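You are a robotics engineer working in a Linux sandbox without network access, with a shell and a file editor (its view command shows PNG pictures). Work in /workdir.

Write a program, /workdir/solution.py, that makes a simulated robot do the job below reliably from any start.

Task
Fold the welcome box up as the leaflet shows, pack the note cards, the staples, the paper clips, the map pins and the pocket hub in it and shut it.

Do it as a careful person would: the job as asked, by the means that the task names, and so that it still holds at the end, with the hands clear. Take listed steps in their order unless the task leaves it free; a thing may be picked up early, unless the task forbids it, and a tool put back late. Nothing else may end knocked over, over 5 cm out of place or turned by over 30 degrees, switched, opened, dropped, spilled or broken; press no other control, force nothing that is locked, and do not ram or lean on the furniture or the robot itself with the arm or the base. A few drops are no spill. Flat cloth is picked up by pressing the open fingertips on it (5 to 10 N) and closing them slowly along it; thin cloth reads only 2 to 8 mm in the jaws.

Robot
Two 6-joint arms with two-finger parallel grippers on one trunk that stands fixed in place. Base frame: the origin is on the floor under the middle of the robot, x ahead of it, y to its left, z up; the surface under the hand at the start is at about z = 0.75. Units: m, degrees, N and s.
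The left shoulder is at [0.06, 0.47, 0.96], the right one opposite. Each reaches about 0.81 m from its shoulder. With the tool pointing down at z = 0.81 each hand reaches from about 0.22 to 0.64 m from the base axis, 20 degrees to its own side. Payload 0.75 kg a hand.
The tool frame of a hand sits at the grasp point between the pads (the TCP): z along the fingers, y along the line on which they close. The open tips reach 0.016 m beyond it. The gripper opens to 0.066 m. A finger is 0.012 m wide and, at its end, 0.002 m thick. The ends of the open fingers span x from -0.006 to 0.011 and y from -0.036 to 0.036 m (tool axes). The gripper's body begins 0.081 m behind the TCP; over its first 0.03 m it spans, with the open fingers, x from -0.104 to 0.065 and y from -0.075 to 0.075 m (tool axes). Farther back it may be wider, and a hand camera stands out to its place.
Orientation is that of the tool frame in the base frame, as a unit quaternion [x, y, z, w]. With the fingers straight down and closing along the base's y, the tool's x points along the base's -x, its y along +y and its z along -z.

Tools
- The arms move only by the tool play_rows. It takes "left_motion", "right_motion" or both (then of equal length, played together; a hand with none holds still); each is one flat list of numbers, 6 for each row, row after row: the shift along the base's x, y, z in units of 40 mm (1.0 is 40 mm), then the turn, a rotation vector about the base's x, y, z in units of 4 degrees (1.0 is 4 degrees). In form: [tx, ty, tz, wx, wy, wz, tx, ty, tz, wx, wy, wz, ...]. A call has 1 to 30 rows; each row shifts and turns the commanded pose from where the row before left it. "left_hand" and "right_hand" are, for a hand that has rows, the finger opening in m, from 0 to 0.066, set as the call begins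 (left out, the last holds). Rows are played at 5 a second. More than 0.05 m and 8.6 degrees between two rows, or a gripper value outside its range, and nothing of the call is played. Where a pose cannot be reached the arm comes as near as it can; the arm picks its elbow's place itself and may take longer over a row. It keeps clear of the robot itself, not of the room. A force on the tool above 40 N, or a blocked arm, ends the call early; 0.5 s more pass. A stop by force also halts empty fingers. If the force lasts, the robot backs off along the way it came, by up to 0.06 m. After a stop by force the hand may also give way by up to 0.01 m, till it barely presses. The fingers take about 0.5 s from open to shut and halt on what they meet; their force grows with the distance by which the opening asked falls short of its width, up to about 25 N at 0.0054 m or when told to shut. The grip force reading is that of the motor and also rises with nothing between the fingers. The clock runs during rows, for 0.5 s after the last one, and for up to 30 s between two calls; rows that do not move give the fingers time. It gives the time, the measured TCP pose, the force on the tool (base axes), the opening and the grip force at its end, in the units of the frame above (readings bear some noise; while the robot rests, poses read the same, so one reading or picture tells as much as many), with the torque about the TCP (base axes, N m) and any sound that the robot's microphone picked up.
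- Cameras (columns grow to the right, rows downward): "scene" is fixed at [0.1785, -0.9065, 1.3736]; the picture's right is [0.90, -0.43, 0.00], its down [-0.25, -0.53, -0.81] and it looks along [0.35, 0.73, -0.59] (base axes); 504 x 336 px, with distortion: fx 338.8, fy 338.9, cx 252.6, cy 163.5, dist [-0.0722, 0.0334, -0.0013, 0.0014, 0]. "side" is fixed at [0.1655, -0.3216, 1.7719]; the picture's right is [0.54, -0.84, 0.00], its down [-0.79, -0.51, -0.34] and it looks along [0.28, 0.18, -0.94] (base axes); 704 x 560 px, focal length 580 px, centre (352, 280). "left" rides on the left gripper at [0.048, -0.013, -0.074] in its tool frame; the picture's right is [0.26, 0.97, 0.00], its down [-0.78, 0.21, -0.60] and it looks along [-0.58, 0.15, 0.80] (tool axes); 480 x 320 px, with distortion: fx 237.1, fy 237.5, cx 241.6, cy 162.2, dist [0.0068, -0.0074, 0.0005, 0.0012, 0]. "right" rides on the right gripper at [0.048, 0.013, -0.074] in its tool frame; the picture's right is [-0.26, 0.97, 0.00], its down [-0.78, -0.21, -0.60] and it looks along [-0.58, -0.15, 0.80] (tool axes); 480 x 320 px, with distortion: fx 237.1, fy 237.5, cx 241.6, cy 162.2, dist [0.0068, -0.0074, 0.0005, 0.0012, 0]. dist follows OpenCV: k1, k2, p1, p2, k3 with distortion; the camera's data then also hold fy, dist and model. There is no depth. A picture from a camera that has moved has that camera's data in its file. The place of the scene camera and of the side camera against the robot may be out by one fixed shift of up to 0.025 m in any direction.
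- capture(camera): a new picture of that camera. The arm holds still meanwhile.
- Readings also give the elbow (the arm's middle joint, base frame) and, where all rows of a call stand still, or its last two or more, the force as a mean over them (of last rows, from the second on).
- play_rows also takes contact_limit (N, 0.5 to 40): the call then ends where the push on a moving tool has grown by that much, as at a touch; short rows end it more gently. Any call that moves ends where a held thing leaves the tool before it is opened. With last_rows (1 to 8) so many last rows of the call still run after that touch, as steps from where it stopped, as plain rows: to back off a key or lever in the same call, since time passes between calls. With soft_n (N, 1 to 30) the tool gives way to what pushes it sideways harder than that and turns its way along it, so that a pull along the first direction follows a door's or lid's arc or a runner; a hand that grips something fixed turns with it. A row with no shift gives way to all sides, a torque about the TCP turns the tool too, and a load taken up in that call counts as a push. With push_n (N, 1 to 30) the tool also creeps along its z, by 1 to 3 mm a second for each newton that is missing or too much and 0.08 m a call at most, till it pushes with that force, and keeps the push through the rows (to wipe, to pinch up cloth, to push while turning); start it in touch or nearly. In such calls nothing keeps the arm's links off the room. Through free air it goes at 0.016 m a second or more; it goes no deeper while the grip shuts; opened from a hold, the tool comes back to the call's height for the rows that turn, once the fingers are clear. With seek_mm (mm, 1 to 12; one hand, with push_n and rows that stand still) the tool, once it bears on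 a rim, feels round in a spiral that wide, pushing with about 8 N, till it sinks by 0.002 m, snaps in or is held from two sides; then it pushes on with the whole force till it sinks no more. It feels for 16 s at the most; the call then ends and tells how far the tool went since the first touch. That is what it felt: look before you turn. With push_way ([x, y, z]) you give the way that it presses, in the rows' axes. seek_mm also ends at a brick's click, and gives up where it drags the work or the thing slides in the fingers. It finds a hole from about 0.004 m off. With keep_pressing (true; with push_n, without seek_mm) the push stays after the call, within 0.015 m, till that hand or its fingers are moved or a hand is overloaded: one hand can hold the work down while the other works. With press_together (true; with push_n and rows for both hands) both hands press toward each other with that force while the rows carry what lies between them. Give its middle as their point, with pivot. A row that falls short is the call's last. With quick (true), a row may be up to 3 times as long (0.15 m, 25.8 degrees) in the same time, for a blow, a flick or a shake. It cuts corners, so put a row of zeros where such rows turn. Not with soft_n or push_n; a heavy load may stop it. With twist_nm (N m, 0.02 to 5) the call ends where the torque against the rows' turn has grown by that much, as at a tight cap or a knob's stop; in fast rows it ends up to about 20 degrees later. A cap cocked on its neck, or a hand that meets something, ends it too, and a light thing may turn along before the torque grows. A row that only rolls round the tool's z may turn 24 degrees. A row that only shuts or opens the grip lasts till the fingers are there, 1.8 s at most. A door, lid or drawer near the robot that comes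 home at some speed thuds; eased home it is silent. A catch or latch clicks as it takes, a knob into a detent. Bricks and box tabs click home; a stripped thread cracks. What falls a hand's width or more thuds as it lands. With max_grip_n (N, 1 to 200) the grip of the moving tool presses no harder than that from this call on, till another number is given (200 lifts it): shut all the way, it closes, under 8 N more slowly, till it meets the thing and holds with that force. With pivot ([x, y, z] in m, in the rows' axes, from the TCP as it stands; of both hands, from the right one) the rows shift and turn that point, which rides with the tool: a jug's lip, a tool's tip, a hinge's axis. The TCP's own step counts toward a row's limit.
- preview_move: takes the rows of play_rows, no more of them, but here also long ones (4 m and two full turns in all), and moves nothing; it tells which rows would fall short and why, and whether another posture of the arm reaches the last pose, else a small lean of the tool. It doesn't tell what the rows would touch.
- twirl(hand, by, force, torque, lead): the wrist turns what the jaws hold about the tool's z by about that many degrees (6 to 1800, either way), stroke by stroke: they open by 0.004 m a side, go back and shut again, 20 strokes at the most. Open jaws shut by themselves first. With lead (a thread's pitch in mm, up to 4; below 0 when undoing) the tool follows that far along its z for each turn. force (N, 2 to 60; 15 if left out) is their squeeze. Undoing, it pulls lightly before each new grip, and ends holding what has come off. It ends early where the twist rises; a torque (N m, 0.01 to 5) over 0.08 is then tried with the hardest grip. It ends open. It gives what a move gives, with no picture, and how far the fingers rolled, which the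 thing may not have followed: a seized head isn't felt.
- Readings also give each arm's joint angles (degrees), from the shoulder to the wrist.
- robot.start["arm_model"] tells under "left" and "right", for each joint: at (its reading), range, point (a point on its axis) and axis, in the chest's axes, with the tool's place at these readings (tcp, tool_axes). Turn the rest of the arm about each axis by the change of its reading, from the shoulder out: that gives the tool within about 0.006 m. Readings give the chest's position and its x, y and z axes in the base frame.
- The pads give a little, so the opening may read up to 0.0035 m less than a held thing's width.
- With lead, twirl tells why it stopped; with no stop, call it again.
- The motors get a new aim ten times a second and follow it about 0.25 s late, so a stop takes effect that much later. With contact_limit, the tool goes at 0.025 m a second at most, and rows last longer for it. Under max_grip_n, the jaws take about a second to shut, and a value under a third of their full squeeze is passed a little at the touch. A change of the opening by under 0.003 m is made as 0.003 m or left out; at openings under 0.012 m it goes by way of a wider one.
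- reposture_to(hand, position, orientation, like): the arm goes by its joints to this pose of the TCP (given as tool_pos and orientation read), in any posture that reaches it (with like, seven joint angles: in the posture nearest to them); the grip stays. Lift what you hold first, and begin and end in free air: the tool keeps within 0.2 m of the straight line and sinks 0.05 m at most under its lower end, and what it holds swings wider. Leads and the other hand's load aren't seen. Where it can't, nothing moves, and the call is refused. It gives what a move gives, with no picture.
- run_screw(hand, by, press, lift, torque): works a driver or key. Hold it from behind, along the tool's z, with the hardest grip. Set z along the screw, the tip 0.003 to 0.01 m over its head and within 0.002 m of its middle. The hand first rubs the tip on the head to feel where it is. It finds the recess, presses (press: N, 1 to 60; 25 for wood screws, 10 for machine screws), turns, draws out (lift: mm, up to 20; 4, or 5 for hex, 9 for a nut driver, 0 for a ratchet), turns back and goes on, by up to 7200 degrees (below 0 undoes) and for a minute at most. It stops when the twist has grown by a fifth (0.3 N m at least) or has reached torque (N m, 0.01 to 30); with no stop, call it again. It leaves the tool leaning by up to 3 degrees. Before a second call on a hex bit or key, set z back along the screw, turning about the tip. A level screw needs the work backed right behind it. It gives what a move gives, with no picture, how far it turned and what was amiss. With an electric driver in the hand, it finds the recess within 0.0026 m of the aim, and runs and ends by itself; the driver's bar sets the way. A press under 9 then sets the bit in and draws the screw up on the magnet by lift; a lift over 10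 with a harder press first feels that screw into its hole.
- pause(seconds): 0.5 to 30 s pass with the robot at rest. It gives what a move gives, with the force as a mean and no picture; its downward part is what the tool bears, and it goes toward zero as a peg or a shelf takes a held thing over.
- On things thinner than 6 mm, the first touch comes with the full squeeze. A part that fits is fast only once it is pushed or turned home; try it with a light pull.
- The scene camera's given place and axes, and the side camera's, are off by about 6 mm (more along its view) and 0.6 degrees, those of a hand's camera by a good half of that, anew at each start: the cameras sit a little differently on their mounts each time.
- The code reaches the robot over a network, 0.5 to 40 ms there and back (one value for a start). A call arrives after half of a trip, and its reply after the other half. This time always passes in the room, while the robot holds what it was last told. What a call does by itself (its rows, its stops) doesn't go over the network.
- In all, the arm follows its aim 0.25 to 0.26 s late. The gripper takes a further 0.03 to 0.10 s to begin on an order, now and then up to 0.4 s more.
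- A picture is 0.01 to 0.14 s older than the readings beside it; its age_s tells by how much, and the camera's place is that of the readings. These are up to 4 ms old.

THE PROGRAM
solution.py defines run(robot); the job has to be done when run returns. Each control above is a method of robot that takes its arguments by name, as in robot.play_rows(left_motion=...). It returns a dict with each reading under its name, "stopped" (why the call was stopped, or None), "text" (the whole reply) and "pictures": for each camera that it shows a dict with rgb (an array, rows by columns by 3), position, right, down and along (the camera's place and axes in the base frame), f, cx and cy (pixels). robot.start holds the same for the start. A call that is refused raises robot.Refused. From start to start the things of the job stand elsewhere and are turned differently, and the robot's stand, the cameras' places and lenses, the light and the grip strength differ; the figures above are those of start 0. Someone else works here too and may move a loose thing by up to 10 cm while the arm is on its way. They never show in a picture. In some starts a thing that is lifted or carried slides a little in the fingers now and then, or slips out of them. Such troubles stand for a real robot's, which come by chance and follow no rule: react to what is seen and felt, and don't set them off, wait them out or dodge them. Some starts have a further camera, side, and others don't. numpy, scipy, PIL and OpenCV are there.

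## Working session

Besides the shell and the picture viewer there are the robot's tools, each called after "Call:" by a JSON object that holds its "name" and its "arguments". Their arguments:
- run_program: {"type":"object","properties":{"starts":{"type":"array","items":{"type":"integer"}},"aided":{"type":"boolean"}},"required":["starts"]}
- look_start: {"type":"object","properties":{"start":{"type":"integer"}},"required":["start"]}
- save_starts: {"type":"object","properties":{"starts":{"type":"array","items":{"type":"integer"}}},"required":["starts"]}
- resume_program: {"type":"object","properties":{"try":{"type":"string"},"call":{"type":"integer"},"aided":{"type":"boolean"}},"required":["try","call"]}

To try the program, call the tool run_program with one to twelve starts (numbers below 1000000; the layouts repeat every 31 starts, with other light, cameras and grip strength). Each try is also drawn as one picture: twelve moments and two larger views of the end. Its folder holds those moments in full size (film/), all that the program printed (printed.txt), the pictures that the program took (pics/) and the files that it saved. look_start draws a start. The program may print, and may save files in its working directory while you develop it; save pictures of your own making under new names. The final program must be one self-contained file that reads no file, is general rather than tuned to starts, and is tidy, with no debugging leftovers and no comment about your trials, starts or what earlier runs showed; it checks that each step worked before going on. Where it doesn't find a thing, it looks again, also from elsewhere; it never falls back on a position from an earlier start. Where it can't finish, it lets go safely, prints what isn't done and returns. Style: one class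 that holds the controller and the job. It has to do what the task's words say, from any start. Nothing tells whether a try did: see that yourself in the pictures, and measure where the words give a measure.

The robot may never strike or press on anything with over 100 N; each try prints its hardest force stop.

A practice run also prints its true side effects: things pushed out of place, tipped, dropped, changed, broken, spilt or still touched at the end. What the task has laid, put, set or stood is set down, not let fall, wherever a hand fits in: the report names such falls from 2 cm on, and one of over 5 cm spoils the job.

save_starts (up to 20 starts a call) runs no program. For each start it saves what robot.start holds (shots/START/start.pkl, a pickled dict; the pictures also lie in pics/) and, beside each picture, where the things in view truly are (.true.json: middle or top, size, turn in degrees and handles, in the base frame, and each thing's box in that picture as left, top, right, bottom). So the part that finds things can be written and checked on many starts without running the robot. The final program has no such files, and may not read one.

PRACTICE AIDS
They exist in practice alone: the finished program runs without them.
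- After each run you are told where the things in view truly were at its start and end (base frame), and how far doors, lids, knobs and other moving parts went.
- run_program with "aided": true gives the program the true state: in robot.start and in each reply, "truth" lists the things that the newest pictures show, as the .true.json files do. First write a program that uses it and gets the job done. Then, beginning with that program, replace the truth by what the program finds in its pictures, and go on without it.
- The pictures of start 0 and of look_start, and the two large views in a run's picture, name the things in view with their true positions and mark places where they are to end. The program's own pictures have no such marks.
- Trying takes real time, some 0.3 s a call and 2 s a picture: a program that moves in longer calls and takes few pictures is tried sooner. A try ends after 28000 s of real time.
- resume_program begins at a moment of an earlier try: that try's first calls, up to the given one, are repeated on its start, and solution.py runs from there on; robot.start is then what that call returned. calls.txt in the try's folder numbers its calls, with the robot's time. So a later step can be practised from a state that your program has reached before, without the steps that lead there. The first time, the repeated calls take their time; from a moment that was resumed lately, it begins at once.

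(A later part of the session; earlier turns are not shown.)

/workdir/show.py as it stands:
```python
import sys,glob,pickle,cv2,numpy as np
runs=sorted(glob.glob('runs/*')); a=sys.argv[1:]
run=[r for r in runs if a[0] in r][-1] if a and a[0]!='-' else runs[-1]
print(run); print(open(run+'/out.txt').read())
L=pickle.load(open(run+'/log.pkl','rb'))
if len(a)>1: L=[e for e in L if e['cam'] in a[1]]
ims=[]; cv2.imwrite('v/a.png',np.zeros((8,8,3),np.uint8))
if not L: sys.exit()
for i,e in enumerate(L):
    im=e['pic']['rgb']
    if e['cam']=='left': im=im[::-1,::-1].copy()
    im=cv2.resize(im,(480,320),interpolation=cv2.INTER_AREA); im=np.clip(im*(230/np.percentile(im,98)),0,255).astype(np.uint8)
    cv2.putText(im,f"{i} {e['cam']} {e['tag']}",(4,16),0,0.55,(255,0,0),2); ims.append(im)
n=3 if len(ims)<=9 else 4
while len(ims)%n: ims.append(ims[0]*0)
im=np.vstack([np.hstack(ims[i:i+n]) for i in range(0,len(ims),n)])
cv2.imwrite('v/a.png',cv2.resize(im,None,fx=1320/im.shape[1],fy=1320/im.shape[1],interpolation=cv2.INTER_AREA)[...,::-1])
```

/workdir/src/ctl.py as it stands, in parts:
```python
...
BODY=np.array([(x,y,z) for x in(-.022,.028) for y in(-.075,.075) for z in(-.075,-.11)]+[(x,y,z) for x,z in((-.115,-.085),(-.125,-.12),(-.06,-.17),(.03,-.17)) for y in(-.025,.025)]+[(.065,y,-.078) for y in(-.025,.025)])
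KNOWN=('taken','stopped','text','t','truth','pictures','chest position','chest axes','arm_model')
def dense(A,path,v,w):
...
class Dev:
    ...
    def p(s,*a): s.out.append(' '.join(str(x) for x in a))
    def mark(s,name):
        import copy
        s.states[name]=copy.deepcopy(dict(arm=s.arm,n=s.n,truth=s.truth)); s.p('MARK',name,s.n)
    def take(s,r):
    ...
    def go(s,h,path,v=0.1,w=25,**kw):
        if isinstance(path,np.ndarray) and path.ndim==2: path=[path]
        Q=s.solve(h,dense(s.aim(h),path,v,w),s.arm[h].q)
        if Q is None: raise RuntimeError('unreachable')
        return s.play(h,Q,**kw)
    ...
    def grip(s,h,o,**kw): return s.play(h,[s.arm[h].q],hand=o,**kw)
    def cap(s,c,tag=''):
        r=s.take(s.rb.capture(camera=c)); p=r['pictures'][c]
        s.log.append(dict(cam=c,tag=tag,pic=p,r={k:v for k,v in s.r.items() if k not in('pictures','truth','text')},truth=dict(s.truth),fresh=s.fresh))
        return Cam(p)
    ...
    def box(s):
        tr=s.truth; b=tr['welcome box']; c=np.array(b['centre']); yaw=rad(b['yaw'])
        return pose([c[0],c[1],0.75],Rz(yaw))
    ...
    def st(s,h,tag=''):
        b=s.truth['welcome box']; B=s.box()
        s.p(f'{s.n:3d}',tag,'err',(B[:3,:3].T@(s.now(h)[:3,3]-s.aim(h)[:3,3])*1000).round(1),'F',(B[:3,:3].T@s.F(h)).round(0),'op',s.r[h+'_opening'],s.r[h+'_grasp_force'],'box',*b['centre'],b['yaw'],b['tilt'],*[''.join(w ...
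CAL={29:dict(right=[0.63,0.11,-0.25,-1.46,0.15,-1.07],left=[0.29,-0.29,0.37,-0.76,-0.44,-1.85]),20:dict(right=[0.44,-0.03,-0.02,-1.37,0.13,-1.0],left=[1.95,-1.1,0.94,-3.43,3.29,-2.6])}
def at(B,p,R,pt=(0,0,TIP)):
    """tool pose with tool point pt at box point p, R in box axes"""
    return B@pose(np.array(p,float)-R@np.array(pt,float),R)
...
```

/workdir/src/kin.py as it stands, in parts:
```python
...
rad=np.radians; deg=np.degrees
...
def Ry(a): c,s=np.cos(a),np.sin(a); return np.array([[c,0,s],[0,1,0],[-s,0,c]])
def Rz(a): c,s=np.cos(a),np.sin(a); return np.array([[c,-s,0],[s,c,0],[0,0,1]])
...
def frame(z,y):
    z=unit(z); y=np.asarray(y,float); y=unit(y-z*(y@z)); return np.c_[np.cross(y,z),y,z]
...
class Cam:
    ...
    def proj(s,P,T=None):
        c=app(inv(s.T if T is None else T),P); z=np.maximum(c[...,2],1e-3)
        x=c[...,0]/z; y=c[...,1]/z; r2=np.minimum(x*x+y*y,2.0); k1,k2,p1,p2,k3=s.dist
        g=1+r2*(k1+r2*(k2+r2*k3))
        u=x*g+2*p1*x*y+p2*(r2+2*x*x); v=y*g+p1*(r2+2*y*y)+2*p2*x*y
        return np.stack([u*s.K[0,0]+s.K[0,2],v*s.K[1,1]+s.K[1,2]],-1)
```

Call:
{"name": "resume_program", "arguments": {"try": "009_start29", "call": 6, "aided": true}}

```text
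start 29: the program ran to its end; ended at 38 s after 14 calls; force stops 0; side effects: none; picture: runs/011_start29/film.png
truly, at the start (base frame, m): welcome box middle [0.407, -0.18, 0.751], turned 160.0 degrees; note cards middle [0.367, 0.118, 0.763], turned 119.0 degrees; welcome box inside top [0.406, -0.181, 0.753], turned 160.0 degrees; staples middle [0.456, 0.13, 0.762], turned -156.0 degrees; paper clips middle [0.426, 0.189, 0.764], turned -151.0 degrees; map pins middle [0.545, 0.169, 0.764], turned -158.0 degrees; pocket hub middle [0.514, 0.229, 0.762], turned -152.0 degrees; welcome box right front ear middle [0.326, -0.036, 0.751], turned to -0.0 degrees (shut 90.0, open 0.0); welcome box right side middle [0.289, -0.137, 0.751], turned to 0.0 degrees (shut 90.0, open 0.0); welcome box right back ear middle [0.253, -0.235, 0.751], turned to 0.0 degrees (shut 90.0, open 0.0); welcome box front wall middle [0.443, -0.08, 0.751], turned to -0.0 degrees (shut 90.0, open 0.0); goods tray middle [0.455, 0.161, 0.754], turned 116.0 degrees; welcome box wall top middle [0.452, -0.055, 0.751], turned to -0.0 degrees (shut 90.0, open 0.0); welcome box inner wall middle [0.462, -0.029, 0.751], turned to -0.0 degrees (shut 90.0, open 0.0); welcome box back wall middle [0.37, -0.279, 0.751], turned to -0.0 degrees (shut 90.0, open 0.0); welcome box right lid wing middle [0.226, -0.337, 0.751], turned to 0.0 degrees (shut 90.0, open 0.0)
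truly, at the end (base frame, m): welcome box middle [0.41, -0.177, 0.752], turned 160.0 degrees; note cards middle [0.367, 0.118, 0.763], turned 119.0 degrees; welcome box inside top [0.409, -0.179, 0.753], turned 160.0 degrees; staples middle [0.456, 0.13, 0.762], turned -156.0 degrees; paper clips middle [0.426, 0.189, 0.764], turned -151.0 degrees; map pins middle [0.545, 0.169, 0.764], turned -158.0 degrees; pocket hub middle [0.514, 0.229, 0.762], turned -152.0 degrees; welcome box right side middle [0.292, -0.134, 0.752], turned to 0.1 degrees (shut 90.0, open 0.0); welcome box right front ear middle [0.329, -0.033, 0.752], turned to 0.1 degrees (shut 90.0, open 0.0); welcome box right back ear middle [0.256, -0.232, 0.752], turned to 0.1 degrees (shut 90.0, open 0.0); welcome box back wall middle [0.373, -0.276, 0.751], turned to -0.0 degrees (shut 90.0, open 0.0); welcome box front wall middle [0.446, -0.078, 0.752], turned to 0.0 degrees (shut 90.0, open 0.0); welcome box inner wall middle [0.465, -0.027, 0.752], turned to 0.0 degrees (shut 90.0, open 0.0); welcome box wall top middle [0.456, -0.052, 0.752], turned to 0.0 degrees (shut 90.0, open 0.0); goods tray middle [0.455, 0.161, 0.754], turned 116.0 degrees; welcome box right lid wing middle [0.229, -0.334, 0.752], turned to 0.0 degrees (shut 90.0, open 0.0)
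truly, parts that move: welcome box right front ear turns from 90 (shut) to 0 (open) degrees: -0 at the start, -0 to 0.1 on the way, 0.1 at the end; welcome box right side turns from 90 (shut) to 0 (open) degrees: 0 at the start, 0 to 10.3 on the way, 0.1 at the end; welcome box right back ear turns from 90 (shut) to 0 (open) degrees: 0 at the start, 0 to 0.1 on the way, 0.1 at the end; welcome box front wall turns from 90 (shut) to 0 (open) degrees: -0 at the start, -0 to -0 on the way, 0 at the end; welcome box wall top turns from 90 (shut) to 0 (open) degrees: -0 at the start, -0 to -0 on the way, 0 at the end; welcome box inner wall turns from 90 (shut) to 0 (open) degrees: -0 at the start, -0 to -0 on the way, 0 at the end; welcome box back wall turns from 90 (shut) to 0 (open) degrees: -0 at the start, -0 to -0 on the way, -0 at the end; welcome box right lid wing turns from 90 (shut) to 0 (open) degrees: 0 at the start, 0 to 0 on the way, 0 at the end
```

```bash
cd /workdir && python3 show.py
```

```text
runs/011_start29
  8 down err [ 0.2 -0.8  1. ] F [1. 1. 5.] op 0.066 0.0 box 0.407 -0.18 0.751 160.0 0
  9 press err [-0.2 -1.3  5.7] F [ 2.  5. 15.] op 0.066 0.0 box 0.407 -0.179 0.751 160.0 0
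 10 close err [-1.4 -2.2  5.9] F [ 2.  3. 14.] op 0.0626 6.2 box 0.408 -0.179 0.751 160.0 0
 11 tilt 2 err [-2.6 -2.   5.6] F [ 2.  5. 17.] op 0.0626 5.8 box 0.408 -0.179 0.751 160.0 0 rs=5
 12 tilt 6 err [-2.7 -2.1  5.8] F [ 1.  6. 12.] op 0.0622 5.3 box 0.408 -0.179 0.751 160.0 0 rs=10
 13 tilt 10 err [-5.8 -2.7  4.8] F [-1.  3.  6.] op 0.0456 0.1 box 0.404 -0.177 0.751 160.0 0
 16 tilt 15 err [ 0.9 -2.6  5.4] F [ 3.  4. 10.] op 0.0391 0.1 box 0.403 -0.176 0.751 160.0 0
 17 open err [ 6.9 -4.8  9.3] F [ 6.  6. 16.] op 0.0646 0.1 box 0.409 -0.176 0.751 160.0 0
 18 up err [ 0.1 -0.   0.2] F [-1. -0. -3.] op 0.066 0.1 box 0.41 -0.177 0.752 160.0 0
 20 wait err [0.2 0.  0.6] F [ 0.  0. -3.] op 0.066 0.1 box 0.41 -0.177 0.752 160.0 0
real 25
```

```bash
cd /workdir && sed -i "s/str(round(t\['now'\])) for k,t/str(round(t['now'],1)) for k,t/" src/ctl.py && cat > src/e4.py <<'EOF'
def make(robot): return Dev(robot,CAL[29],('/workdir/runs/009_start29/states.pkl','above'))
def job(d):
    h='right'
    R=frame([0,0,-1],[-1,0,0])@Rz(np.pi)
    sg=np.sign(R[0,1])
    for N,t0,seq in [(8,-2.6,[(4,8),(4,8),(4,8),(4,8),(4,8),(6,8),(7,8),(8,8),(10,8)]),(8,-2.6,[(12,30),(25,30)]),(16,-2.6,[(4,20),(8,20),(12,20),(20,20),(35,20)]),(25,-2.6,[(4,20),(8,20),(12,20),(20,20),(35,20)])]:
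        B=d.box(); xa=0.089
        def P(xa,za,op,tilt): return at(B,[xa,0,za],Ry(-rad(tilt))@R,(0,-sg*op/2,TIP))
        zp=-0.003 if N<10 else -0.006
        d.p('trial',N,t0)
        d.go(h,P(xa-0.003,0.02,.066,t0),hand=0.066,max_grip_n=N)
        d.go(h,[P(xa-0.003,0.002,.066,t0),P(xa,zp,0.06,t0)],v=0.03); d.st(h,'press')
        d.grip(h,0.04,max_grip_n=N); d.st(h,'close'); d.cap(h)
        for t,w in seq:
            op=d.r[h+'_opening']
            d.go(h,P(xa,zp,op,t),w=w); d.st(h,f'tilt {t}')
            if d.r[h+'_opening']<0.045 or d.truth['right side']['now']<1: break
        d.cap(h)
        d.go(h,P(xa,0.03,op,t)); d.st(h,'up')
        if d.truth['right side']['now']>5: break
EOF
cat src/kin.py src/ctl.py src/e4.py > solution.py
```

```text
(no output)
```

Call:
{"name": "resume_program", "arguments": {"try": "009_start29", "call": 6, "aided": true}}

```text
start 29: the program ran to its end; ended at 72 s after 40 calls; force stops 0; side effects: none; picture: runs/012_start29/film.png
truly, at the start (base frame, m): welcome box middle [0.407, -0.18, 0.751], turned 160.0 degrees; note cards middle [0.367, 0.118, 0.763], turned 119.0 degrees; welcome box inside top [0.406, -0.181, 0.753], turned 160.0 degrees; staples middle [0.456, 0.13, 0.762], turned -156.0 degrees; paper clips middle [0.426, 0.189, 0.764], turned -151.0 degrees; map pins middle [0.545, 0.169, 0.764], turned -158.0 degrees; pocket hub middle [0.514, 0.229, 0.762], turned -152.0 degrees; welcome box right front ear middle [0.326, -0.036, 0.751], turned to -0.0 degrees (shut 90.0, open 0.0); welcome box right side middle [0.289, -0.137, 0.751], turned to 0.0 degrees (shut 90.0, open 0.0); welcome box right back ear middle [0.253, -0.235, 0.751], turned to 0.0 degrees (shut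 90.0, open 0.0); welcome box front wall middle [0.443, -0.08, 0.751], turned to -0.0 degrees (shut 90.0, open 0.0); goods tray middle [0.455, 0.161, 0.754], turned 116.0 degrees; welcome box wall top middle [0.452, -0.055, 0.751], turned to -0.0 degrees (shut 90.0, open 0.0); welcome box inner wall middle [0.462, -0.029, 0.751], turned to -0.0 degrees (shut 90.0, open 0.0); welcome box back wall middle [0.37, -0.279, 0.751], turned to -0.0 degrees (shut 90.0, open 0.0); welcome box right lid wing middle [0.226, -0.337, 0.751], turned to 0.0 degrees (shut 90.0, open 0.0)
truly, at the end (base frame, m): welcome box middle [0.422, -0.178, 0.752], turned 159.0 degrees; note cards middle [0.367, 0.118, 0.763], turned 119.0 degrees; welcome box inside top [0.421, -0.18, 0.753], turned 159.0 degrees; staples middle [0.456, 0.13, 0.762], turned -156.0 degrees; paper clips middle [0.426, 0.189, 0.764], turned -151.0 degrees; map pins middle [0.545, 0.169, 0.764], turned -158.0 degrees; pocket hub middle [0.514, 0.229, 0.762], turned -152.0 degrees; welcome box right side middle [0.305, -0.133, 0.754], turned to 6.2 degrees (shut 90.0, open 0.0); welcome box right back ear middle [0.267, -0.231, 0.754], turned to -0.0 degrees (shut 90.0, open 0.0); welcome box right front ear middle [0.343, -0.033, 0.754], turned to -0.0 degrees (shut 90.0, open 0.0); welcome box back wall middle [0.384, -0.277, 0.752], turned to -0.0 degrees (shut 90.0, open 0.0); welcome box front wall middle [0.46, -0.079, 0.752], turned to 0.1 degrees (shut 90.0, open 0.0); welcome box inner wall middle [0.479, -0.029, 0.752], turned to -0.0 degrees (shut 90.0, open 0.0); welcome box wall top middle [0.47, -0.054, 0.752], turned to -0.0 degrees (shut 90.0, open 0.0); welcome box right lid wing middle [0.239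, -0.332, 0.752], turned to 0.0 degrees (shut 90.0, open 0.0); goods tray middle [0.455, 0.161, 0.754], turned 116.0 degrees
truly, parts that move: welcome box right front ear turns from 90 (shut) to 0 (open) degrees: -0 at the start, -0 to -0 on the way, -0 at the end; welcome box right side turns from 90 (shut) to 0 (open) degrees: 0 at the start, 0 to 18.5 on the way, 6.2 at the end; welcome box right back ear turns from 90 (shut) to 0 (open) degrees: 0 at the start, 0 to 0 on the way, -0 at the end; welcome box front wall turns from 90 (shut) to 0 (open) degrees: -0 at the start, -0 to 0.2 on the way, 0.1 at the end; welcome box wall top turns from 90 (shut) to 0 (open) degrees: -0 at the start, -0 to -0 on the way, -0 at the end; welcome box inner wall turns from 90 (shut) to 0 (open) degrees: -0 at the start, -0 to -0 on the way, -0 at the end; welcome box back wall turns from 90 (shut) to 0 (open) degrees: -0 at the start, -0 to -0 on the way, -0 at the end; welcome box right lid wing turns from 90 (shut) to 0 (open) degrees: 0 at the start, 0 to 0 on the way, 0 at the end
```

```bash
cd /workdir && python3 show.py
```

```text
runs/012_start29
trial 8 -2.6
  8 press err [-1.4 -0.1  5.9] F [ 1.  4. 15.] op 0.066 0.0 box 0.407 -0.18 0.751 160.0 0
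  9 close err [ 0.1 -0.3  5.7] F [ 2.  4. 15.] op 0.0619 6.2 box 0.406 -0.179 0.751 160.0 0
 11 tilt 4 err [-1.1 -1.3  5.9] F [ 2.  6. 13.] op 0.0615 8.9 box 0.407 -0.179 0.751 160.0 0 rs=8.5
 12 tilt 4 err [-0.8 -1.4  5.9] F [ 3.  6. 12.] op 0.0615 8.8 box 0.407 -0.179 0.751 160.0 0 rs=8.5
 13 tilt 4 err [-0.8 -1.4  5.9] F [ 2.  6. 12.] op 0.0615 9.6 box 0.407 -0.179 0.751 160.0 0 rs=8.5
 14 tilt 4 err [-0.9 -1.5  5.9] F [ 2.  6. 12.] op 0.0615 9.3 box 0.407 -0.179 0.751 160.0 0 rs=8.5
 15 tilt 4 err [-0.9 -1.5  5.9] F [ 2.  7. 12.] op 0.0615 8.8 box 0.407 -0.178 0.751 160.0 0 rs=8.5
 16 tilt 6 err [-1.3 -1.6  6.1] F [ 2.  7. 13.] op 0.0612 8.0 box 0.407 -0.178 0.751 160.0 0 rs=11.1
 17 tilt 7 err [-1.2 -1.6  6.1] F [ 3.  8. 12.] op 0.0612 7.8 box 0.407 -0.178 0.751 160.0 0 rs=12.3
 18 tilt 8 err [-1.1 -1.7  6. ] F [ 3.  7. 12.] op 0.0612 7.6 box 0.407 -0.178 0.751 160.0 0 rs=13.7
 19 tilt 10 err [-1.5 -1.7  6.1] F [ 2.  6. 11.] op 0.0609 7.4 box 0.407 -0.178 0.751 160.0 0 rs=16.3
 21 up err [-0.9  0.3  1. ] F [ 1. -0. -2.] op 0.0408 0.0 box 0.409 -0.179 0.752 160.0 0
trial 8 -2.6
 23 press err [-0.1  0.1  6. ] F [-1.  4. 14.] op 0.0656 0.0 box 0.409 -0.179 0.751 160.0 0
 24 close err [ 0.5 -0.4  6. ] F [ 1.  2. 17.] op 0.0622 5.7 box 0.408 -0.178 0.751 160.0 0
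 26 tilt 12 err [-4.4 -1.7  4.6] F [-0.  5.  8.] op 0.0459 0.1 box 0.407 -0.176 0.751 160.0 0 rs=1.0
 27 tilt 25 err [ 2.4 -1.8  5.2] F [2. 5. 9.] op 0.0394 0.0 box 0.405 -0.175 0.751 160.0 0 rs=1.0
 29 up err [-0.2 -0.1  0.3] F [ 1. -0. -3.] op 0.0401 0.0 box 0.405 -0.176 0.752 160.0 0 rs=1.0
trial 16 -2.6
 31 press err [-0.6 -0.3  8.7] F [ 2.  6. 21.] op 0.0656 0.0 box 0.406 -0.175 0.751 160.0 0 rs=1.0
 32 close err [ 1.5 -1.   8.7] F [ 2.  6. 20.] op 0.0575 15.0 box 0.405 -0.175 0.751 160.0 0 rs=1.0
 34 tilt 4 err [ 2.  -3.3  8.8] F [ 2.  6. 21.] op 0.0558 15.4 box 0.407 -0.174 0.751 160.0 0 rs=8.9
 35 tilt 8 err [ 2.7 -3.4  8.9] F [ 4.  8. 16.] op 0.0554 14.8 box 0.407 -0.174 0.751 160.0 0 rs=13.8
 36 tilt 12 err [ 2.6 -3.4  9.1] F [ 4.  7. 19.] op 0.0551 14.7 box 0.407 -0.174 0.751 159.0 0 rs=18.5
 37 tilt 20 err [-1.1 -4.3  6.8] F [ 2.  2. 10.] op 0.0394 0.0 box 0.409 -0.174 0.751 159.0 0 rs=4.9
 39 up err [-0.8 -1.6  0.5] F [-1. -1. -2.] op 0.0398 0.1 box 0.408 -0.175 0.752 159.0 0 rs=4.9
trial 25 -2.6
 41 press err [0.2 0.1 8.8] F [ 2.  6. 21.] op 0.0656 0.1 box 0.408 -0.175 0.751 159.0 0 rs=4.9
 42 close err [ 3.6 -2.   9.3] F [ 3.  5. 19.] op 0.0445 16.1 box 0.412 -0.176 0.752 159.0 0 rs=6.8
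 44 tilt 4 err [ 7.6 -5.9  9.4] F [ 5.  7. 18.] op 0.0435 13.2 box 0.417 -0.174 0.751 159.0 0 rs=13.8
 46 up err [-1.2  0.5  0.8] F [-0.  0. -2.] op 0.0394 0.1 box 0.422 -0.178 0.752 159.0 0 rs=6.2
real 69
```

```bash
cd /workdir && pip list 2>/dev/null | head -30
python3 - <<'EOF'
import json,glob
t=json.load(open(glob.glob('shots/29/pics/*side*.true.json')[0]))
print(type(t)); 
for e in (t if isinstance(t,list) else t.get('things',t)): print({k:v for k,v in e.items() if k in('name','centre','size','yaw')}) if 'welcome box ' not in e['name'] else None
EOF
```

```text
<class 'dict'>
{'name': 'welcome box', 'centre': [0.407, -0.18, 0.751], 'size': [0.203, 0.163, 0.003], 'yaw': 160.0}
{'name': 'note cards', 'centre': [0.367, 0.118, 0.763], 'size': [0.088, 0.054, 0.018], 'yaw': 119.0}
{'name': 'staples', 'centre': [0.456, 0.13, 0.762], 'size': [0.064, 0.036, 0.017], 'yaw': -156.0}
{'name': 'paper clips', 'centre': [0.426, 0.189, 0.764], 'size': [0.054, 0.038, 0.02], 'yaw': -151.0}
{'name': 'map pins', 'centre': [0.545, 0.169, 0.764], 'size': [0.048, 0.036, 0.02], 'yaw': -158.0}
{'name': 'pocket hub', 'centre': [0.514, 0.229, 0.762], 'size': [0.056, 0.034, 0.017], 'yaw': -152.0}
{'name': 'goods tray', 'centre': [0.455, 0.161, 0.754], 'size': [0.17, 0.3, 0.008], 'yaw': 116.0}
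```

```bash
cd /workdir && cat > t4.py <<'EOF'
exec(open('src/kin.py').read())
ims=[]
res=0.005
xs=np.arange(0.95,0.0,-res); ys=np.arange(0.55,-0.85,-res)
P=np.stack([*np.meshgrid(xs,ys,indexing='ij'),np.full((len(xs),len(ys)),0.752)],-1)
for n in range(31):
    s=pickle.load(open(f'shots/{n}/start.pkl','rb'))
    out=[]
    for k in('side','scene'):
        c=Cam(s['pictures'][k]); uv=c.proj(P).astype(np.float32)
        im=cv2.remap(cv2.GaussianBlur(c.rgb,(0,0),0.8),uv[...,0],uv[...,1],cv2.INTER_LINEAR).astype(float); im*=210/np.percentile(im,97); out.append(im)
    im=np.clip(np.where((out[0].sum(2)>out[1].sum(2)*0.7)[...,None],out[0],out[1]),0,255).astype(np.uint8).copy()
    px=lambda x,y:(int((0.55-y)/res),int((0.95-x)/res))
    cv2.circle(im,px(0.06,0.47),int(0.7/res),(255,0,0),1); cv2.circle(im,px(0.06,-0.47),int(0.4/res),(0,0,255),1)
    cv2.putText(im,str(n),(3,14),0,0.5,(255,0,0),2); ims.append(im)
while len(ims)%6: ims.append(ims[0]*0)
cv2.imwrite('v/b.png',np.vstack([np.hstack(ims[i:i+6]) for i in range(0,len(ims),6)])[...,::-1])
EOF
python3 t4.py
```

```text
(no output)
```

View /workdir/v/b.png

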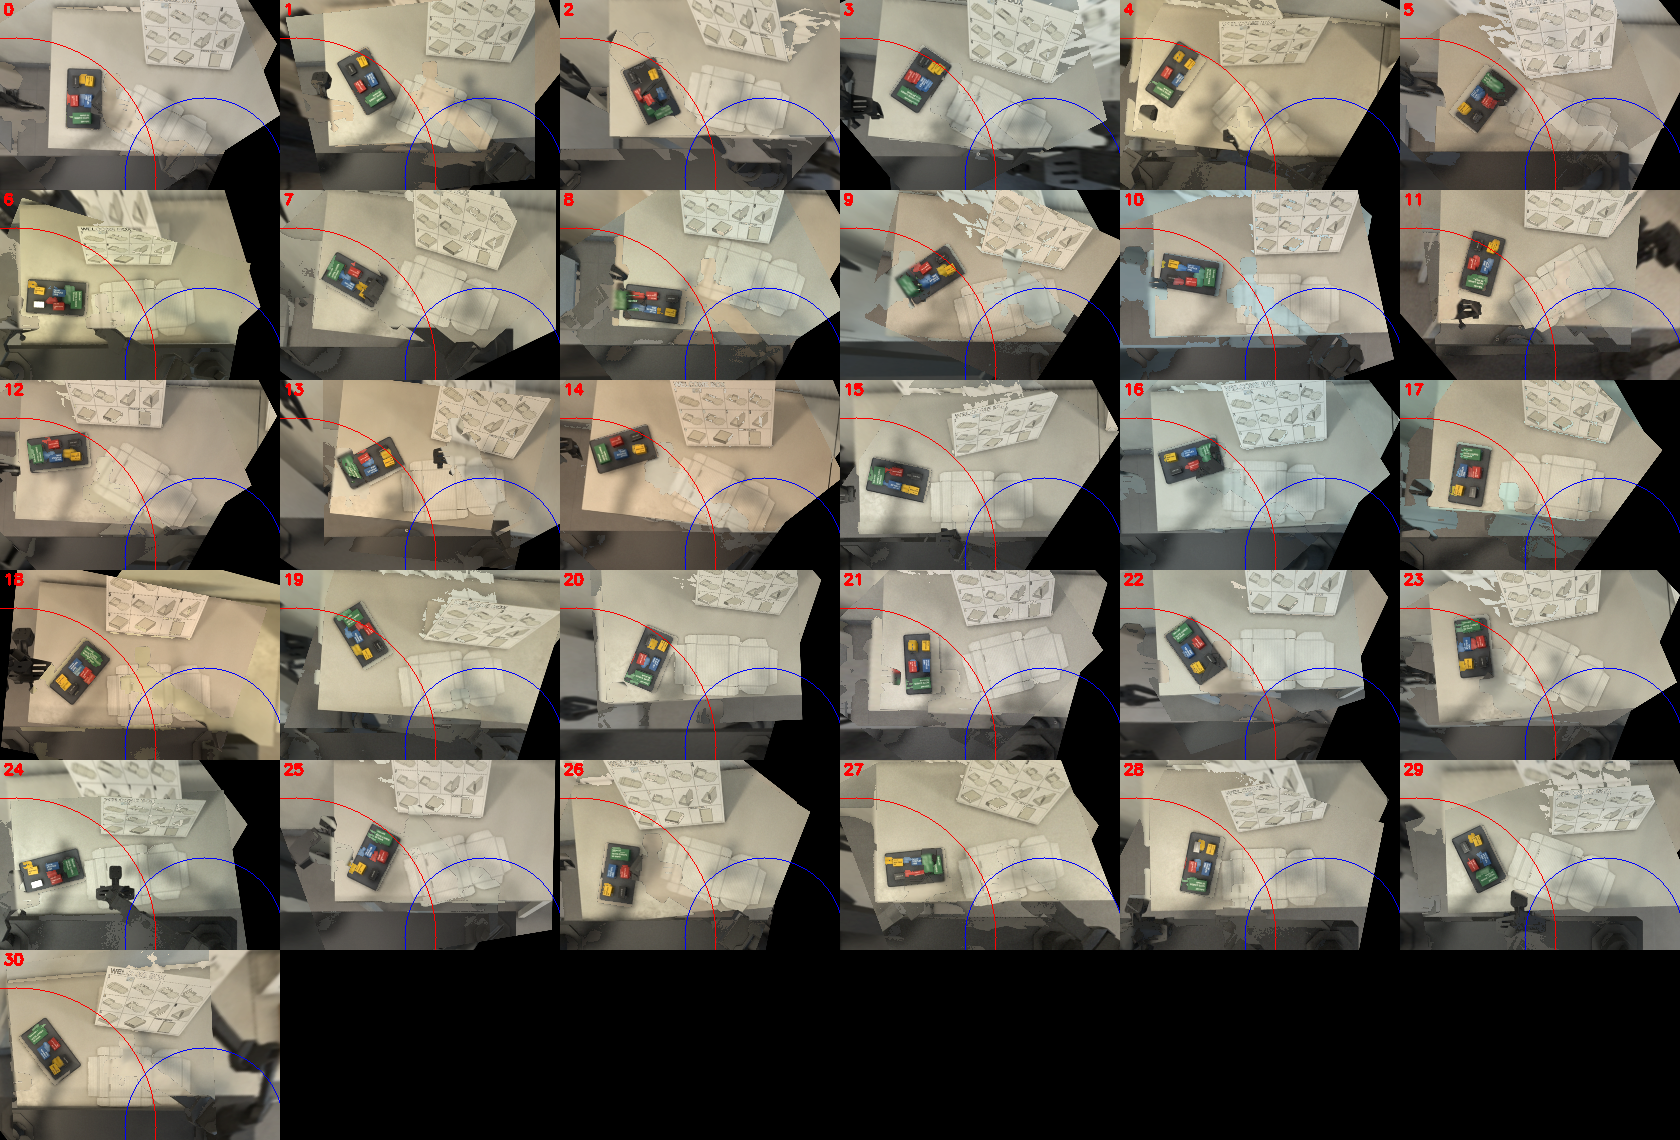

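```bash
cd /workdir && cat > src/e4.py <<'EOF'
def make(robot): return Dev(robot,CAL[29],('/workdir/runs/009_start29/states.pkl','above'))
def job(d):
    h='right'
    R=frame([0,0,-1],[-1,0,0])@Rz(np.pi)
    sg=np.sign(R[0,1])
    for N,t0,seq in [(10,-2.7,[(t,6) for t in(4,10,14,18,22,26,32,40)])]*3:
        B=d.box(); xa=0.089
        def P(xa,za,op,tilt): return at(B,[xa,0,za],Ry(-rad(tilt))@R,(0,-sg*op/2,TIP))
        zp=-0.004
        d.p('trial',N,t0)
        d.go(h,P(xa-0.003,0.03,.066,t0),hand=0.066,max_grip_n=N)
        d.go(h,[P(xa-0.003,0.002,.066,t0),P(xa,zp,0.06,t0)],v=0.03); d.st(h,'press')
        d.grip(h,0.04,max_grip_n=N); d.st(h,'close'); d.cap(h); last=0
        for t,w in seq:
            op=d.r[h+'_opening']
            d.go(h,P(xa,zp,op,t),w=w); d.st(h,f'tilt {t}')
            if d.r[h+'_opening']<0.045 or d.truth['right side']['now']<last: break
            last=d.truth['right side']['now']
        d.cap('left')
        d.go(h,P(xa,0.008,op,t),v=0.03); d.st(h,'up')
        d.go(h,P(xa,0.05,op,t),hand=0.066); d.st(h,'up')
        if d.truth['right side']['now']>25: break
    d.take(d.rb.pause(seconds=10)); d.st(h,'wait'); d.mark('pre')
    B=d.box(); ph=d.truth['right side']['now']
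    def K(a,r,n=0): return at(B,np.array([0.1015,0,0.0015])+Ry(-rad(a))@[r,0,n],Ry(rad(90-a))@R)
    a0=55; n=0.018*np.sin(rad(ph-a0))
    d.go(h,[K(90,0.08),K(a0,0.07,n),K(a0,0.018,n)]); d.st(h,'fork'); d.cap('left')
    d.go(h,[K(a0,0.018,n*(1-i/4)) for i in range(5)],hand=0.0,max_grip_n=200); d.st(h,'shut')
    for a in(70,90,110):
        d.go(h,[K(x,0.018) for x in np.linspace(a0,a,5)[1:]]); a0=a; d.st(h,f'a {a}'); d.p(B[:3,:3].T@d.r[h+'_moment'])
        d.grip(h,0.05); d.st(h,'open'); d.p(B[:3,:3].T@d.r[h+'_moment'])
        if a<110: d.grip(h,0)
    d.cap('left'); d.cap(h)
    d.go(h,K(a,0.08)); d.st(h,'out'); d.take(d.rb.pause(seconds=20)); d.st(h,'wait');d.mark('side')
EOF
cat src/kin.py src/ctl.py src/e4.py > solution.py
```

```text
(no output)
```

Call:
{"name": "resume_program", "arguments": {"try": "009_start29", "call": 6, "aided": true}}

```text
start 29: the program ran to its end; ended at 85 s after 35 calls; force stops 0; side effects: none; picture: runs/013_start29/film.png
truly, at the start (base frame, m): welcome box middle [0.407, -0.18, 0.751], turned 160.0 degrees; note cards middle [0.367, 0.118, 0.763], turned 119.0 degrees; welcome box inside top [0.406, -0.181, 0.753], turned 160.0 degrees; staples middle [0.456, 0.13, 0.762], turned -156.0 degrees; paper clips middle [0.426, 0.189, 0.764], turned -151.0 degrees; map pins middle [0.545, 0.169, 0.764], turned -158.0 degrees; pocket hub middle [0.514, 0.229, 0.762], turned -152.0 degrees; welcome box right front ear middle [0.326, -0.036, 0.751], turned to -0.0 degrees (shut 90.0, open 0.0); welcome box right side middle [0.289, -0.137, 0.751], turned to 0.0 degrees (shut 90.0, open 0.0); welcome box right back ear middle [0.253, -0.235, 0.751], turned to 0.0 degrees (shut 90.0, open 0.0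); welcome box front wall middle [0.443, -0.08, 0.751], turned to -0.0 degrees (shut 90.0, open 0.0); goods tray middle [0.455, 0.161, 0.754], turned 116.0 degrees; welcome box wall top middle [0.452, -0.055, 0.751], turned to -0.0 degrees (shut 90.0, open 0.0); welcome box inner wall middle [0.462, -0.029, 0.751], turned to -0.0 degrees (shut 90.0, open 0.0); welcome box back wall middle [0.37, -0.279, 0.751], turned to -0.0 degrees (shut 90.0, open 0.0); welcome box right lid wing middle [0.226, -0.337, 0.751], turned to 0.0 degrees (shut 90.0, open 0.0)
truly, at the end (base frame, m): welcome box middle [0.415, -0.177, 0.752], turned 159.0 degrees; note cards middle [0.367, 0.118, 0.763], turned 119.0 degrees; welcome box inside top [0.414, -0.179, 0.753], turned 159.0 degrees; staples middle [0.456, 0.13, 0.762], turned -156.0 degrees; paper clips middle [0.426, 0.189, 0.764], turned -151.0 degrees; map pins middle [0.545, 0.169, 0.764], turned -158.0 degrees; pocket hub middle [0.514, 0.229, 0.762], turned -152.0 degrees; welcome box right side middle [0.298, -0.133, 0.756], turned to 11.6 degrees (shut 90.0, open 0.0); welcome box right front ear middle [0.336, -0.032, 0.756], turned to -0.0 degrees (shut 90.0, open 0.0); welcome box right back ear middle [0.261, -0.231, 0.756], turned to 0.0 degrees (shut 90.0, open 0.0); welcome box inner wall middle [0.471, -0.027, 0.752], turned to 0.0 degrees (shut 90.0, open 0.0); welcome box wall top middle [0.462, -0.053, 0.752], turned to 0.0 degrees (shut 90.0, open 0.0); welcome box front wall middle [0.452, -0.078, 0.752], turned to 0.0 degrees (shut 90.0, open 0.0); welcome box back wall middle [0.377, -0.276, 0.752], turned to -0.0 degrees (shut 90.0, open 0.0); goods tray middle [0.455, 0.161, 0.754], turned 116.0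 degrees; welcome box right lid wing middle [0.233, -0.332, 0.752], turned to 0.0 degrees (shut 90.0, open 0.0)
truly, parts that move: welcome box right front ear turns from 90 (shut) to 0 (open) degrees: -0 at the start, -0 to -0 on the way, -0 at the end; welcome box right side turns from 90 (shut) to 0 (open) degrees: 0 at the start, 0 to 29 on the way, 11.6 at the end; welcome box right back ear turns from 90 (shut) to 0 (open) degrees: 0 at the start, 0 to 0 on the way, 0 at the end; welcome box front wall turns from 90 (shut) to 0 (open) degrees: -0 at the start, -0 to -0 on the way, 0 at the end; welcome box wall top turns from 90 (shut) to 0 (open) degrees: -0 at the start, -0 to -0 on the way, 0 at the end; welcome box inner wall turns from 90 (shut) to 0 (open) degrees: -0 at the start, -0 to -0 on the way, 0 at the end; welcome box back wall turns from 90 (shut) to 0 (open) degrees: -0 at the start, -0 to -0 on the way, -0 at the end; welcome box right lid wing turns from 90 (shut) to 0 (open) degrees: 0 at the start, 0 to 0 on the way, 0 at the end
```

```bash
cd /workdir && python3 show.py
```

```text
runs/013_start29
trial 10 -2.7
  8 press err [-0.8  0.1  7. ] F [ 1.  5. 18.] op 0.066 0.0 box 0.407 -0.18 0.751 160.0 0
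  9 close err [ 0.6 -0.3  6.8] F [ 3.  5. 18.] op 0.0615 9.0 box 0.406 -0.179 0.751 160.0 0
 11 tilt 4 err [-0.3 -1.5  6.8] F [ 3.  7. 16.] op 0.0609 8.7 box 0.407 -0.178 0.751 160.0 0 rs=8.3
 12 tilt 10 err [-0.7 -1.7  7. ] F [ 3.  8. 14.] op 0.0602 9.2 box 0.407 -0.178 0.751 160.0 0 rs=16.2
 13 tilt 14 err [-0.8 -1.7  6.9] F [ 2.  7. 15.] op 0.0598 8.5 box 0.407 -0.178 0.751 160.0 0 rs=21.0
 14 tilt 18 err [-2.3 -3.   5.1] F [-0.  2.  8.] op 0.0439 0.1 box 0.406 -0.177 0.751 160.0 0 rs=5.7
 16 up err [-3.5 -3.1  2.9] F [-2. -3. -2.] op 0.0408 0.0 box 0.405 -0.177 0.752 160.0 0 rs=5.7
 17 up err [-1.1  0.6  1.2] F [ 0. -0. -2.] op 0.0656 0.2 box 0.405 -0.177 0.752 160.0 0 rs=5.7
trial 10 -2.7
 19 press err [ 0.3 -0.3  6.9] F [ 1.  4. 16.] op 0.0653 0.0 box 0.406 -0.177 0.751 160.0 0 rs=5.7
 20 close err [ 0.2 -0.7  6.9] F [ 2.  3. 17.] op 0.0609 9.4 box 0.405 -0.176 0.751 160.0 0 rs=5.6
 22 tilt 4 err [-0.1 -1.6  7. ] F [ 1.  8. 13.] op 0.0598 8.7 box 0.405 -0.175 0.751 160.0 0 rs=14.1
 23 tilt 10 err [ 0.1 -2.2  7.1] F [ 3.  6. 12.] op 0.0581 9.3 box 0.405 -0.175 0.751 160.0 0 rs=21.7
 24 tilt 14 err [ 0.7 -1.9  7.2] F [ 3.  6. 13.] op 0.0578 7.8 box 0.405 -0.175 0.751 160.0 0 rs=26.5
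 25 tilt 18 err [ 2.1 -2.8  5.9] F [0. 3. 7.] op 0.0483 0.1 box 0.408 -0.176 0.752 160.0 0 rs=8.8
 27 up err [-0.7 -2.7  2. ] F [-1. -2. -3.] op 0.0394 0.0 box 0.407 -0.176 0.752 160.0 0 rs=8.8
 28 up err [ 0.5 -0.2  1. ] F [ 0.  1. -2.] op 0.0656 0.0 box 0.407 -0.176 0.752 160.0 0 rs=8.8
trial 10 -2.7
 30 press err [-0.3 -0.9  6.9] F [ 1.  3. 15.] op 0.0653 0.1 box 0.407 -0.176 0.751 160.0 0 rs=8.8
 31 close err [ 0.7 -1.4  6.8] F [ 1.  3. 17.] op 0.0598 9.8 box 0.406 -0.175 0.751 160.0 0 rs=8.8
 33 tilt 4 err [ 0.3 -2.3  7.1] F [ 2.  6. 11.] op 0.0592 9.4 box 0.407 -0.175 0.751 160.0 0 rs=17.7
 34 tilt 10 err [ 0.4 -2.7  7.1] F [ 3.  6. 13.] op 0.0575 9.1 box 0.407 -0.175 0.751 159.0 0 rs=25.2
 35 tilt 14 err [ 2.5 -3.   6.9] F [ 3.  5. 12.] op 0.0534 6.9 box 0.408 -0.175 0.751 159.0 0 rs=29.0
 36 tilt 18 err [ 7.1 -3.7  6.4] F [4. 3. 9.] op 0.0449 8.9 box 0.41 -0.175 0.751 159.0 0 rs=28.1
 38 up err [ 0.1 -1.1  1.2] F [-0. -1. -3.] op 0.0401 0.1 box 0.415 -0.177 0.752 159.0 0 rs=11.6
 39 up err [-0.8  0.2  1.5] F [-0.  0. -2.] op 0.066 0.1 box 0.415 -0.177 0.752 159.0 0 rs=11.6
 40 wait err [-1.3  0.2  1.9] F [ 0.  0. -2.] op 0.066 0.0 box 0.415 -0.177 0.752 159.0 0 rs=11.6
MARK pre 40
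  NOTE right hand out of reach, approached as far as the arm can : row 12 (row 12: the arm would meet the robot's body; short by 0.021 m and 1.0 degrees)
t: 84.7
left_tool_pos: [0.3339, 0.0192, 0.856]
left_orientation: [0.755, 0.549, -0.284, 0.219]
left_ft_force: [0.7, -0.7, 0.8]
left_moment: [0.03, 0.04, -0.02]
left_opening: 0.066
left_grasp_force: 0.0
left_joint angles: [46.0, 31.7, 0.0, 95.1, 55.6, 44.7, -100.3]
left_elbow: [0.204, 0.32, 1.1839]
right_tool_pos: [0.2636, -0.1232, 0.8128]
right_orientation: [-0.527, 0.798, -0.242, 0.163]
right_ft_force: [-0.7, -2.4, 2.1]
right_moment: [0.1, 0.19, 0.14]
right_opening: 0.066
right_grasp_force: 0.0
right_joint angles: [75.5, 28.4, 0.0, 107.9, -41.2, 57.0, 35.9]
right_elbow: [0.1092, -0.281, 1.1962]
right hand out of reach, approached as far as the arm can: row 12 (row 12: the arm would meet the robot's body; short by 0.021 m and 1.0 degrees)
right joints allow a turn about the tool's z of: [130.0, 0.0]
chest position: [0.0002, 0.0001, 0.96]
chest axes: [[1.0, 0.0, 0.0], [0.0, 1.0, 0.0], [0.0, 0.0, 1.0]]
File "solution.py", line 166, in run
    try: job(d)
         ~~~^^^
  File "solution.py", line 195, in job
    d.go(h,[K(90,0.08),K(a0,0.07,n),K(a0,0.018,n)]); d.st(h,'fork'); d.cap('left')
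    ~~~~^^^^^^^^^^^^^^^^^^^^^^^^^^^^^^^^^^^^^^^^^^^
  File "solution.py", line 116, in go
    return s.play(h,Q,**kw)
           ~~~~~~^^^^^^^^^^
  File "solution.py", line 132, in play
    if np.linalg.norm(s.now(h)[:3,3]-s.aim(h)[:3,3])>0.03: s.p(r['text']); raise RuntimeError('lost')
                                                                           ^^^^^^^^^^^^^^^^^^^^^^^^^^
RuntimeError: lost

real 72
```

```bash
cd /workdir && ls runs/013_start29/film; python3 -c "
import cv2; im=cv2.imread('runs/013_start29/film.png'); print(im.shape)"
```

```text
00_16s.png
01_24s.png
02_30s.png
03_35s.png
04_43s.png
05_48s.png
06_48s.png
07_53s.png
08_60s.png
09_67s.png
10_82s.png
11_85s.png
(1000, 1280, 3)
```

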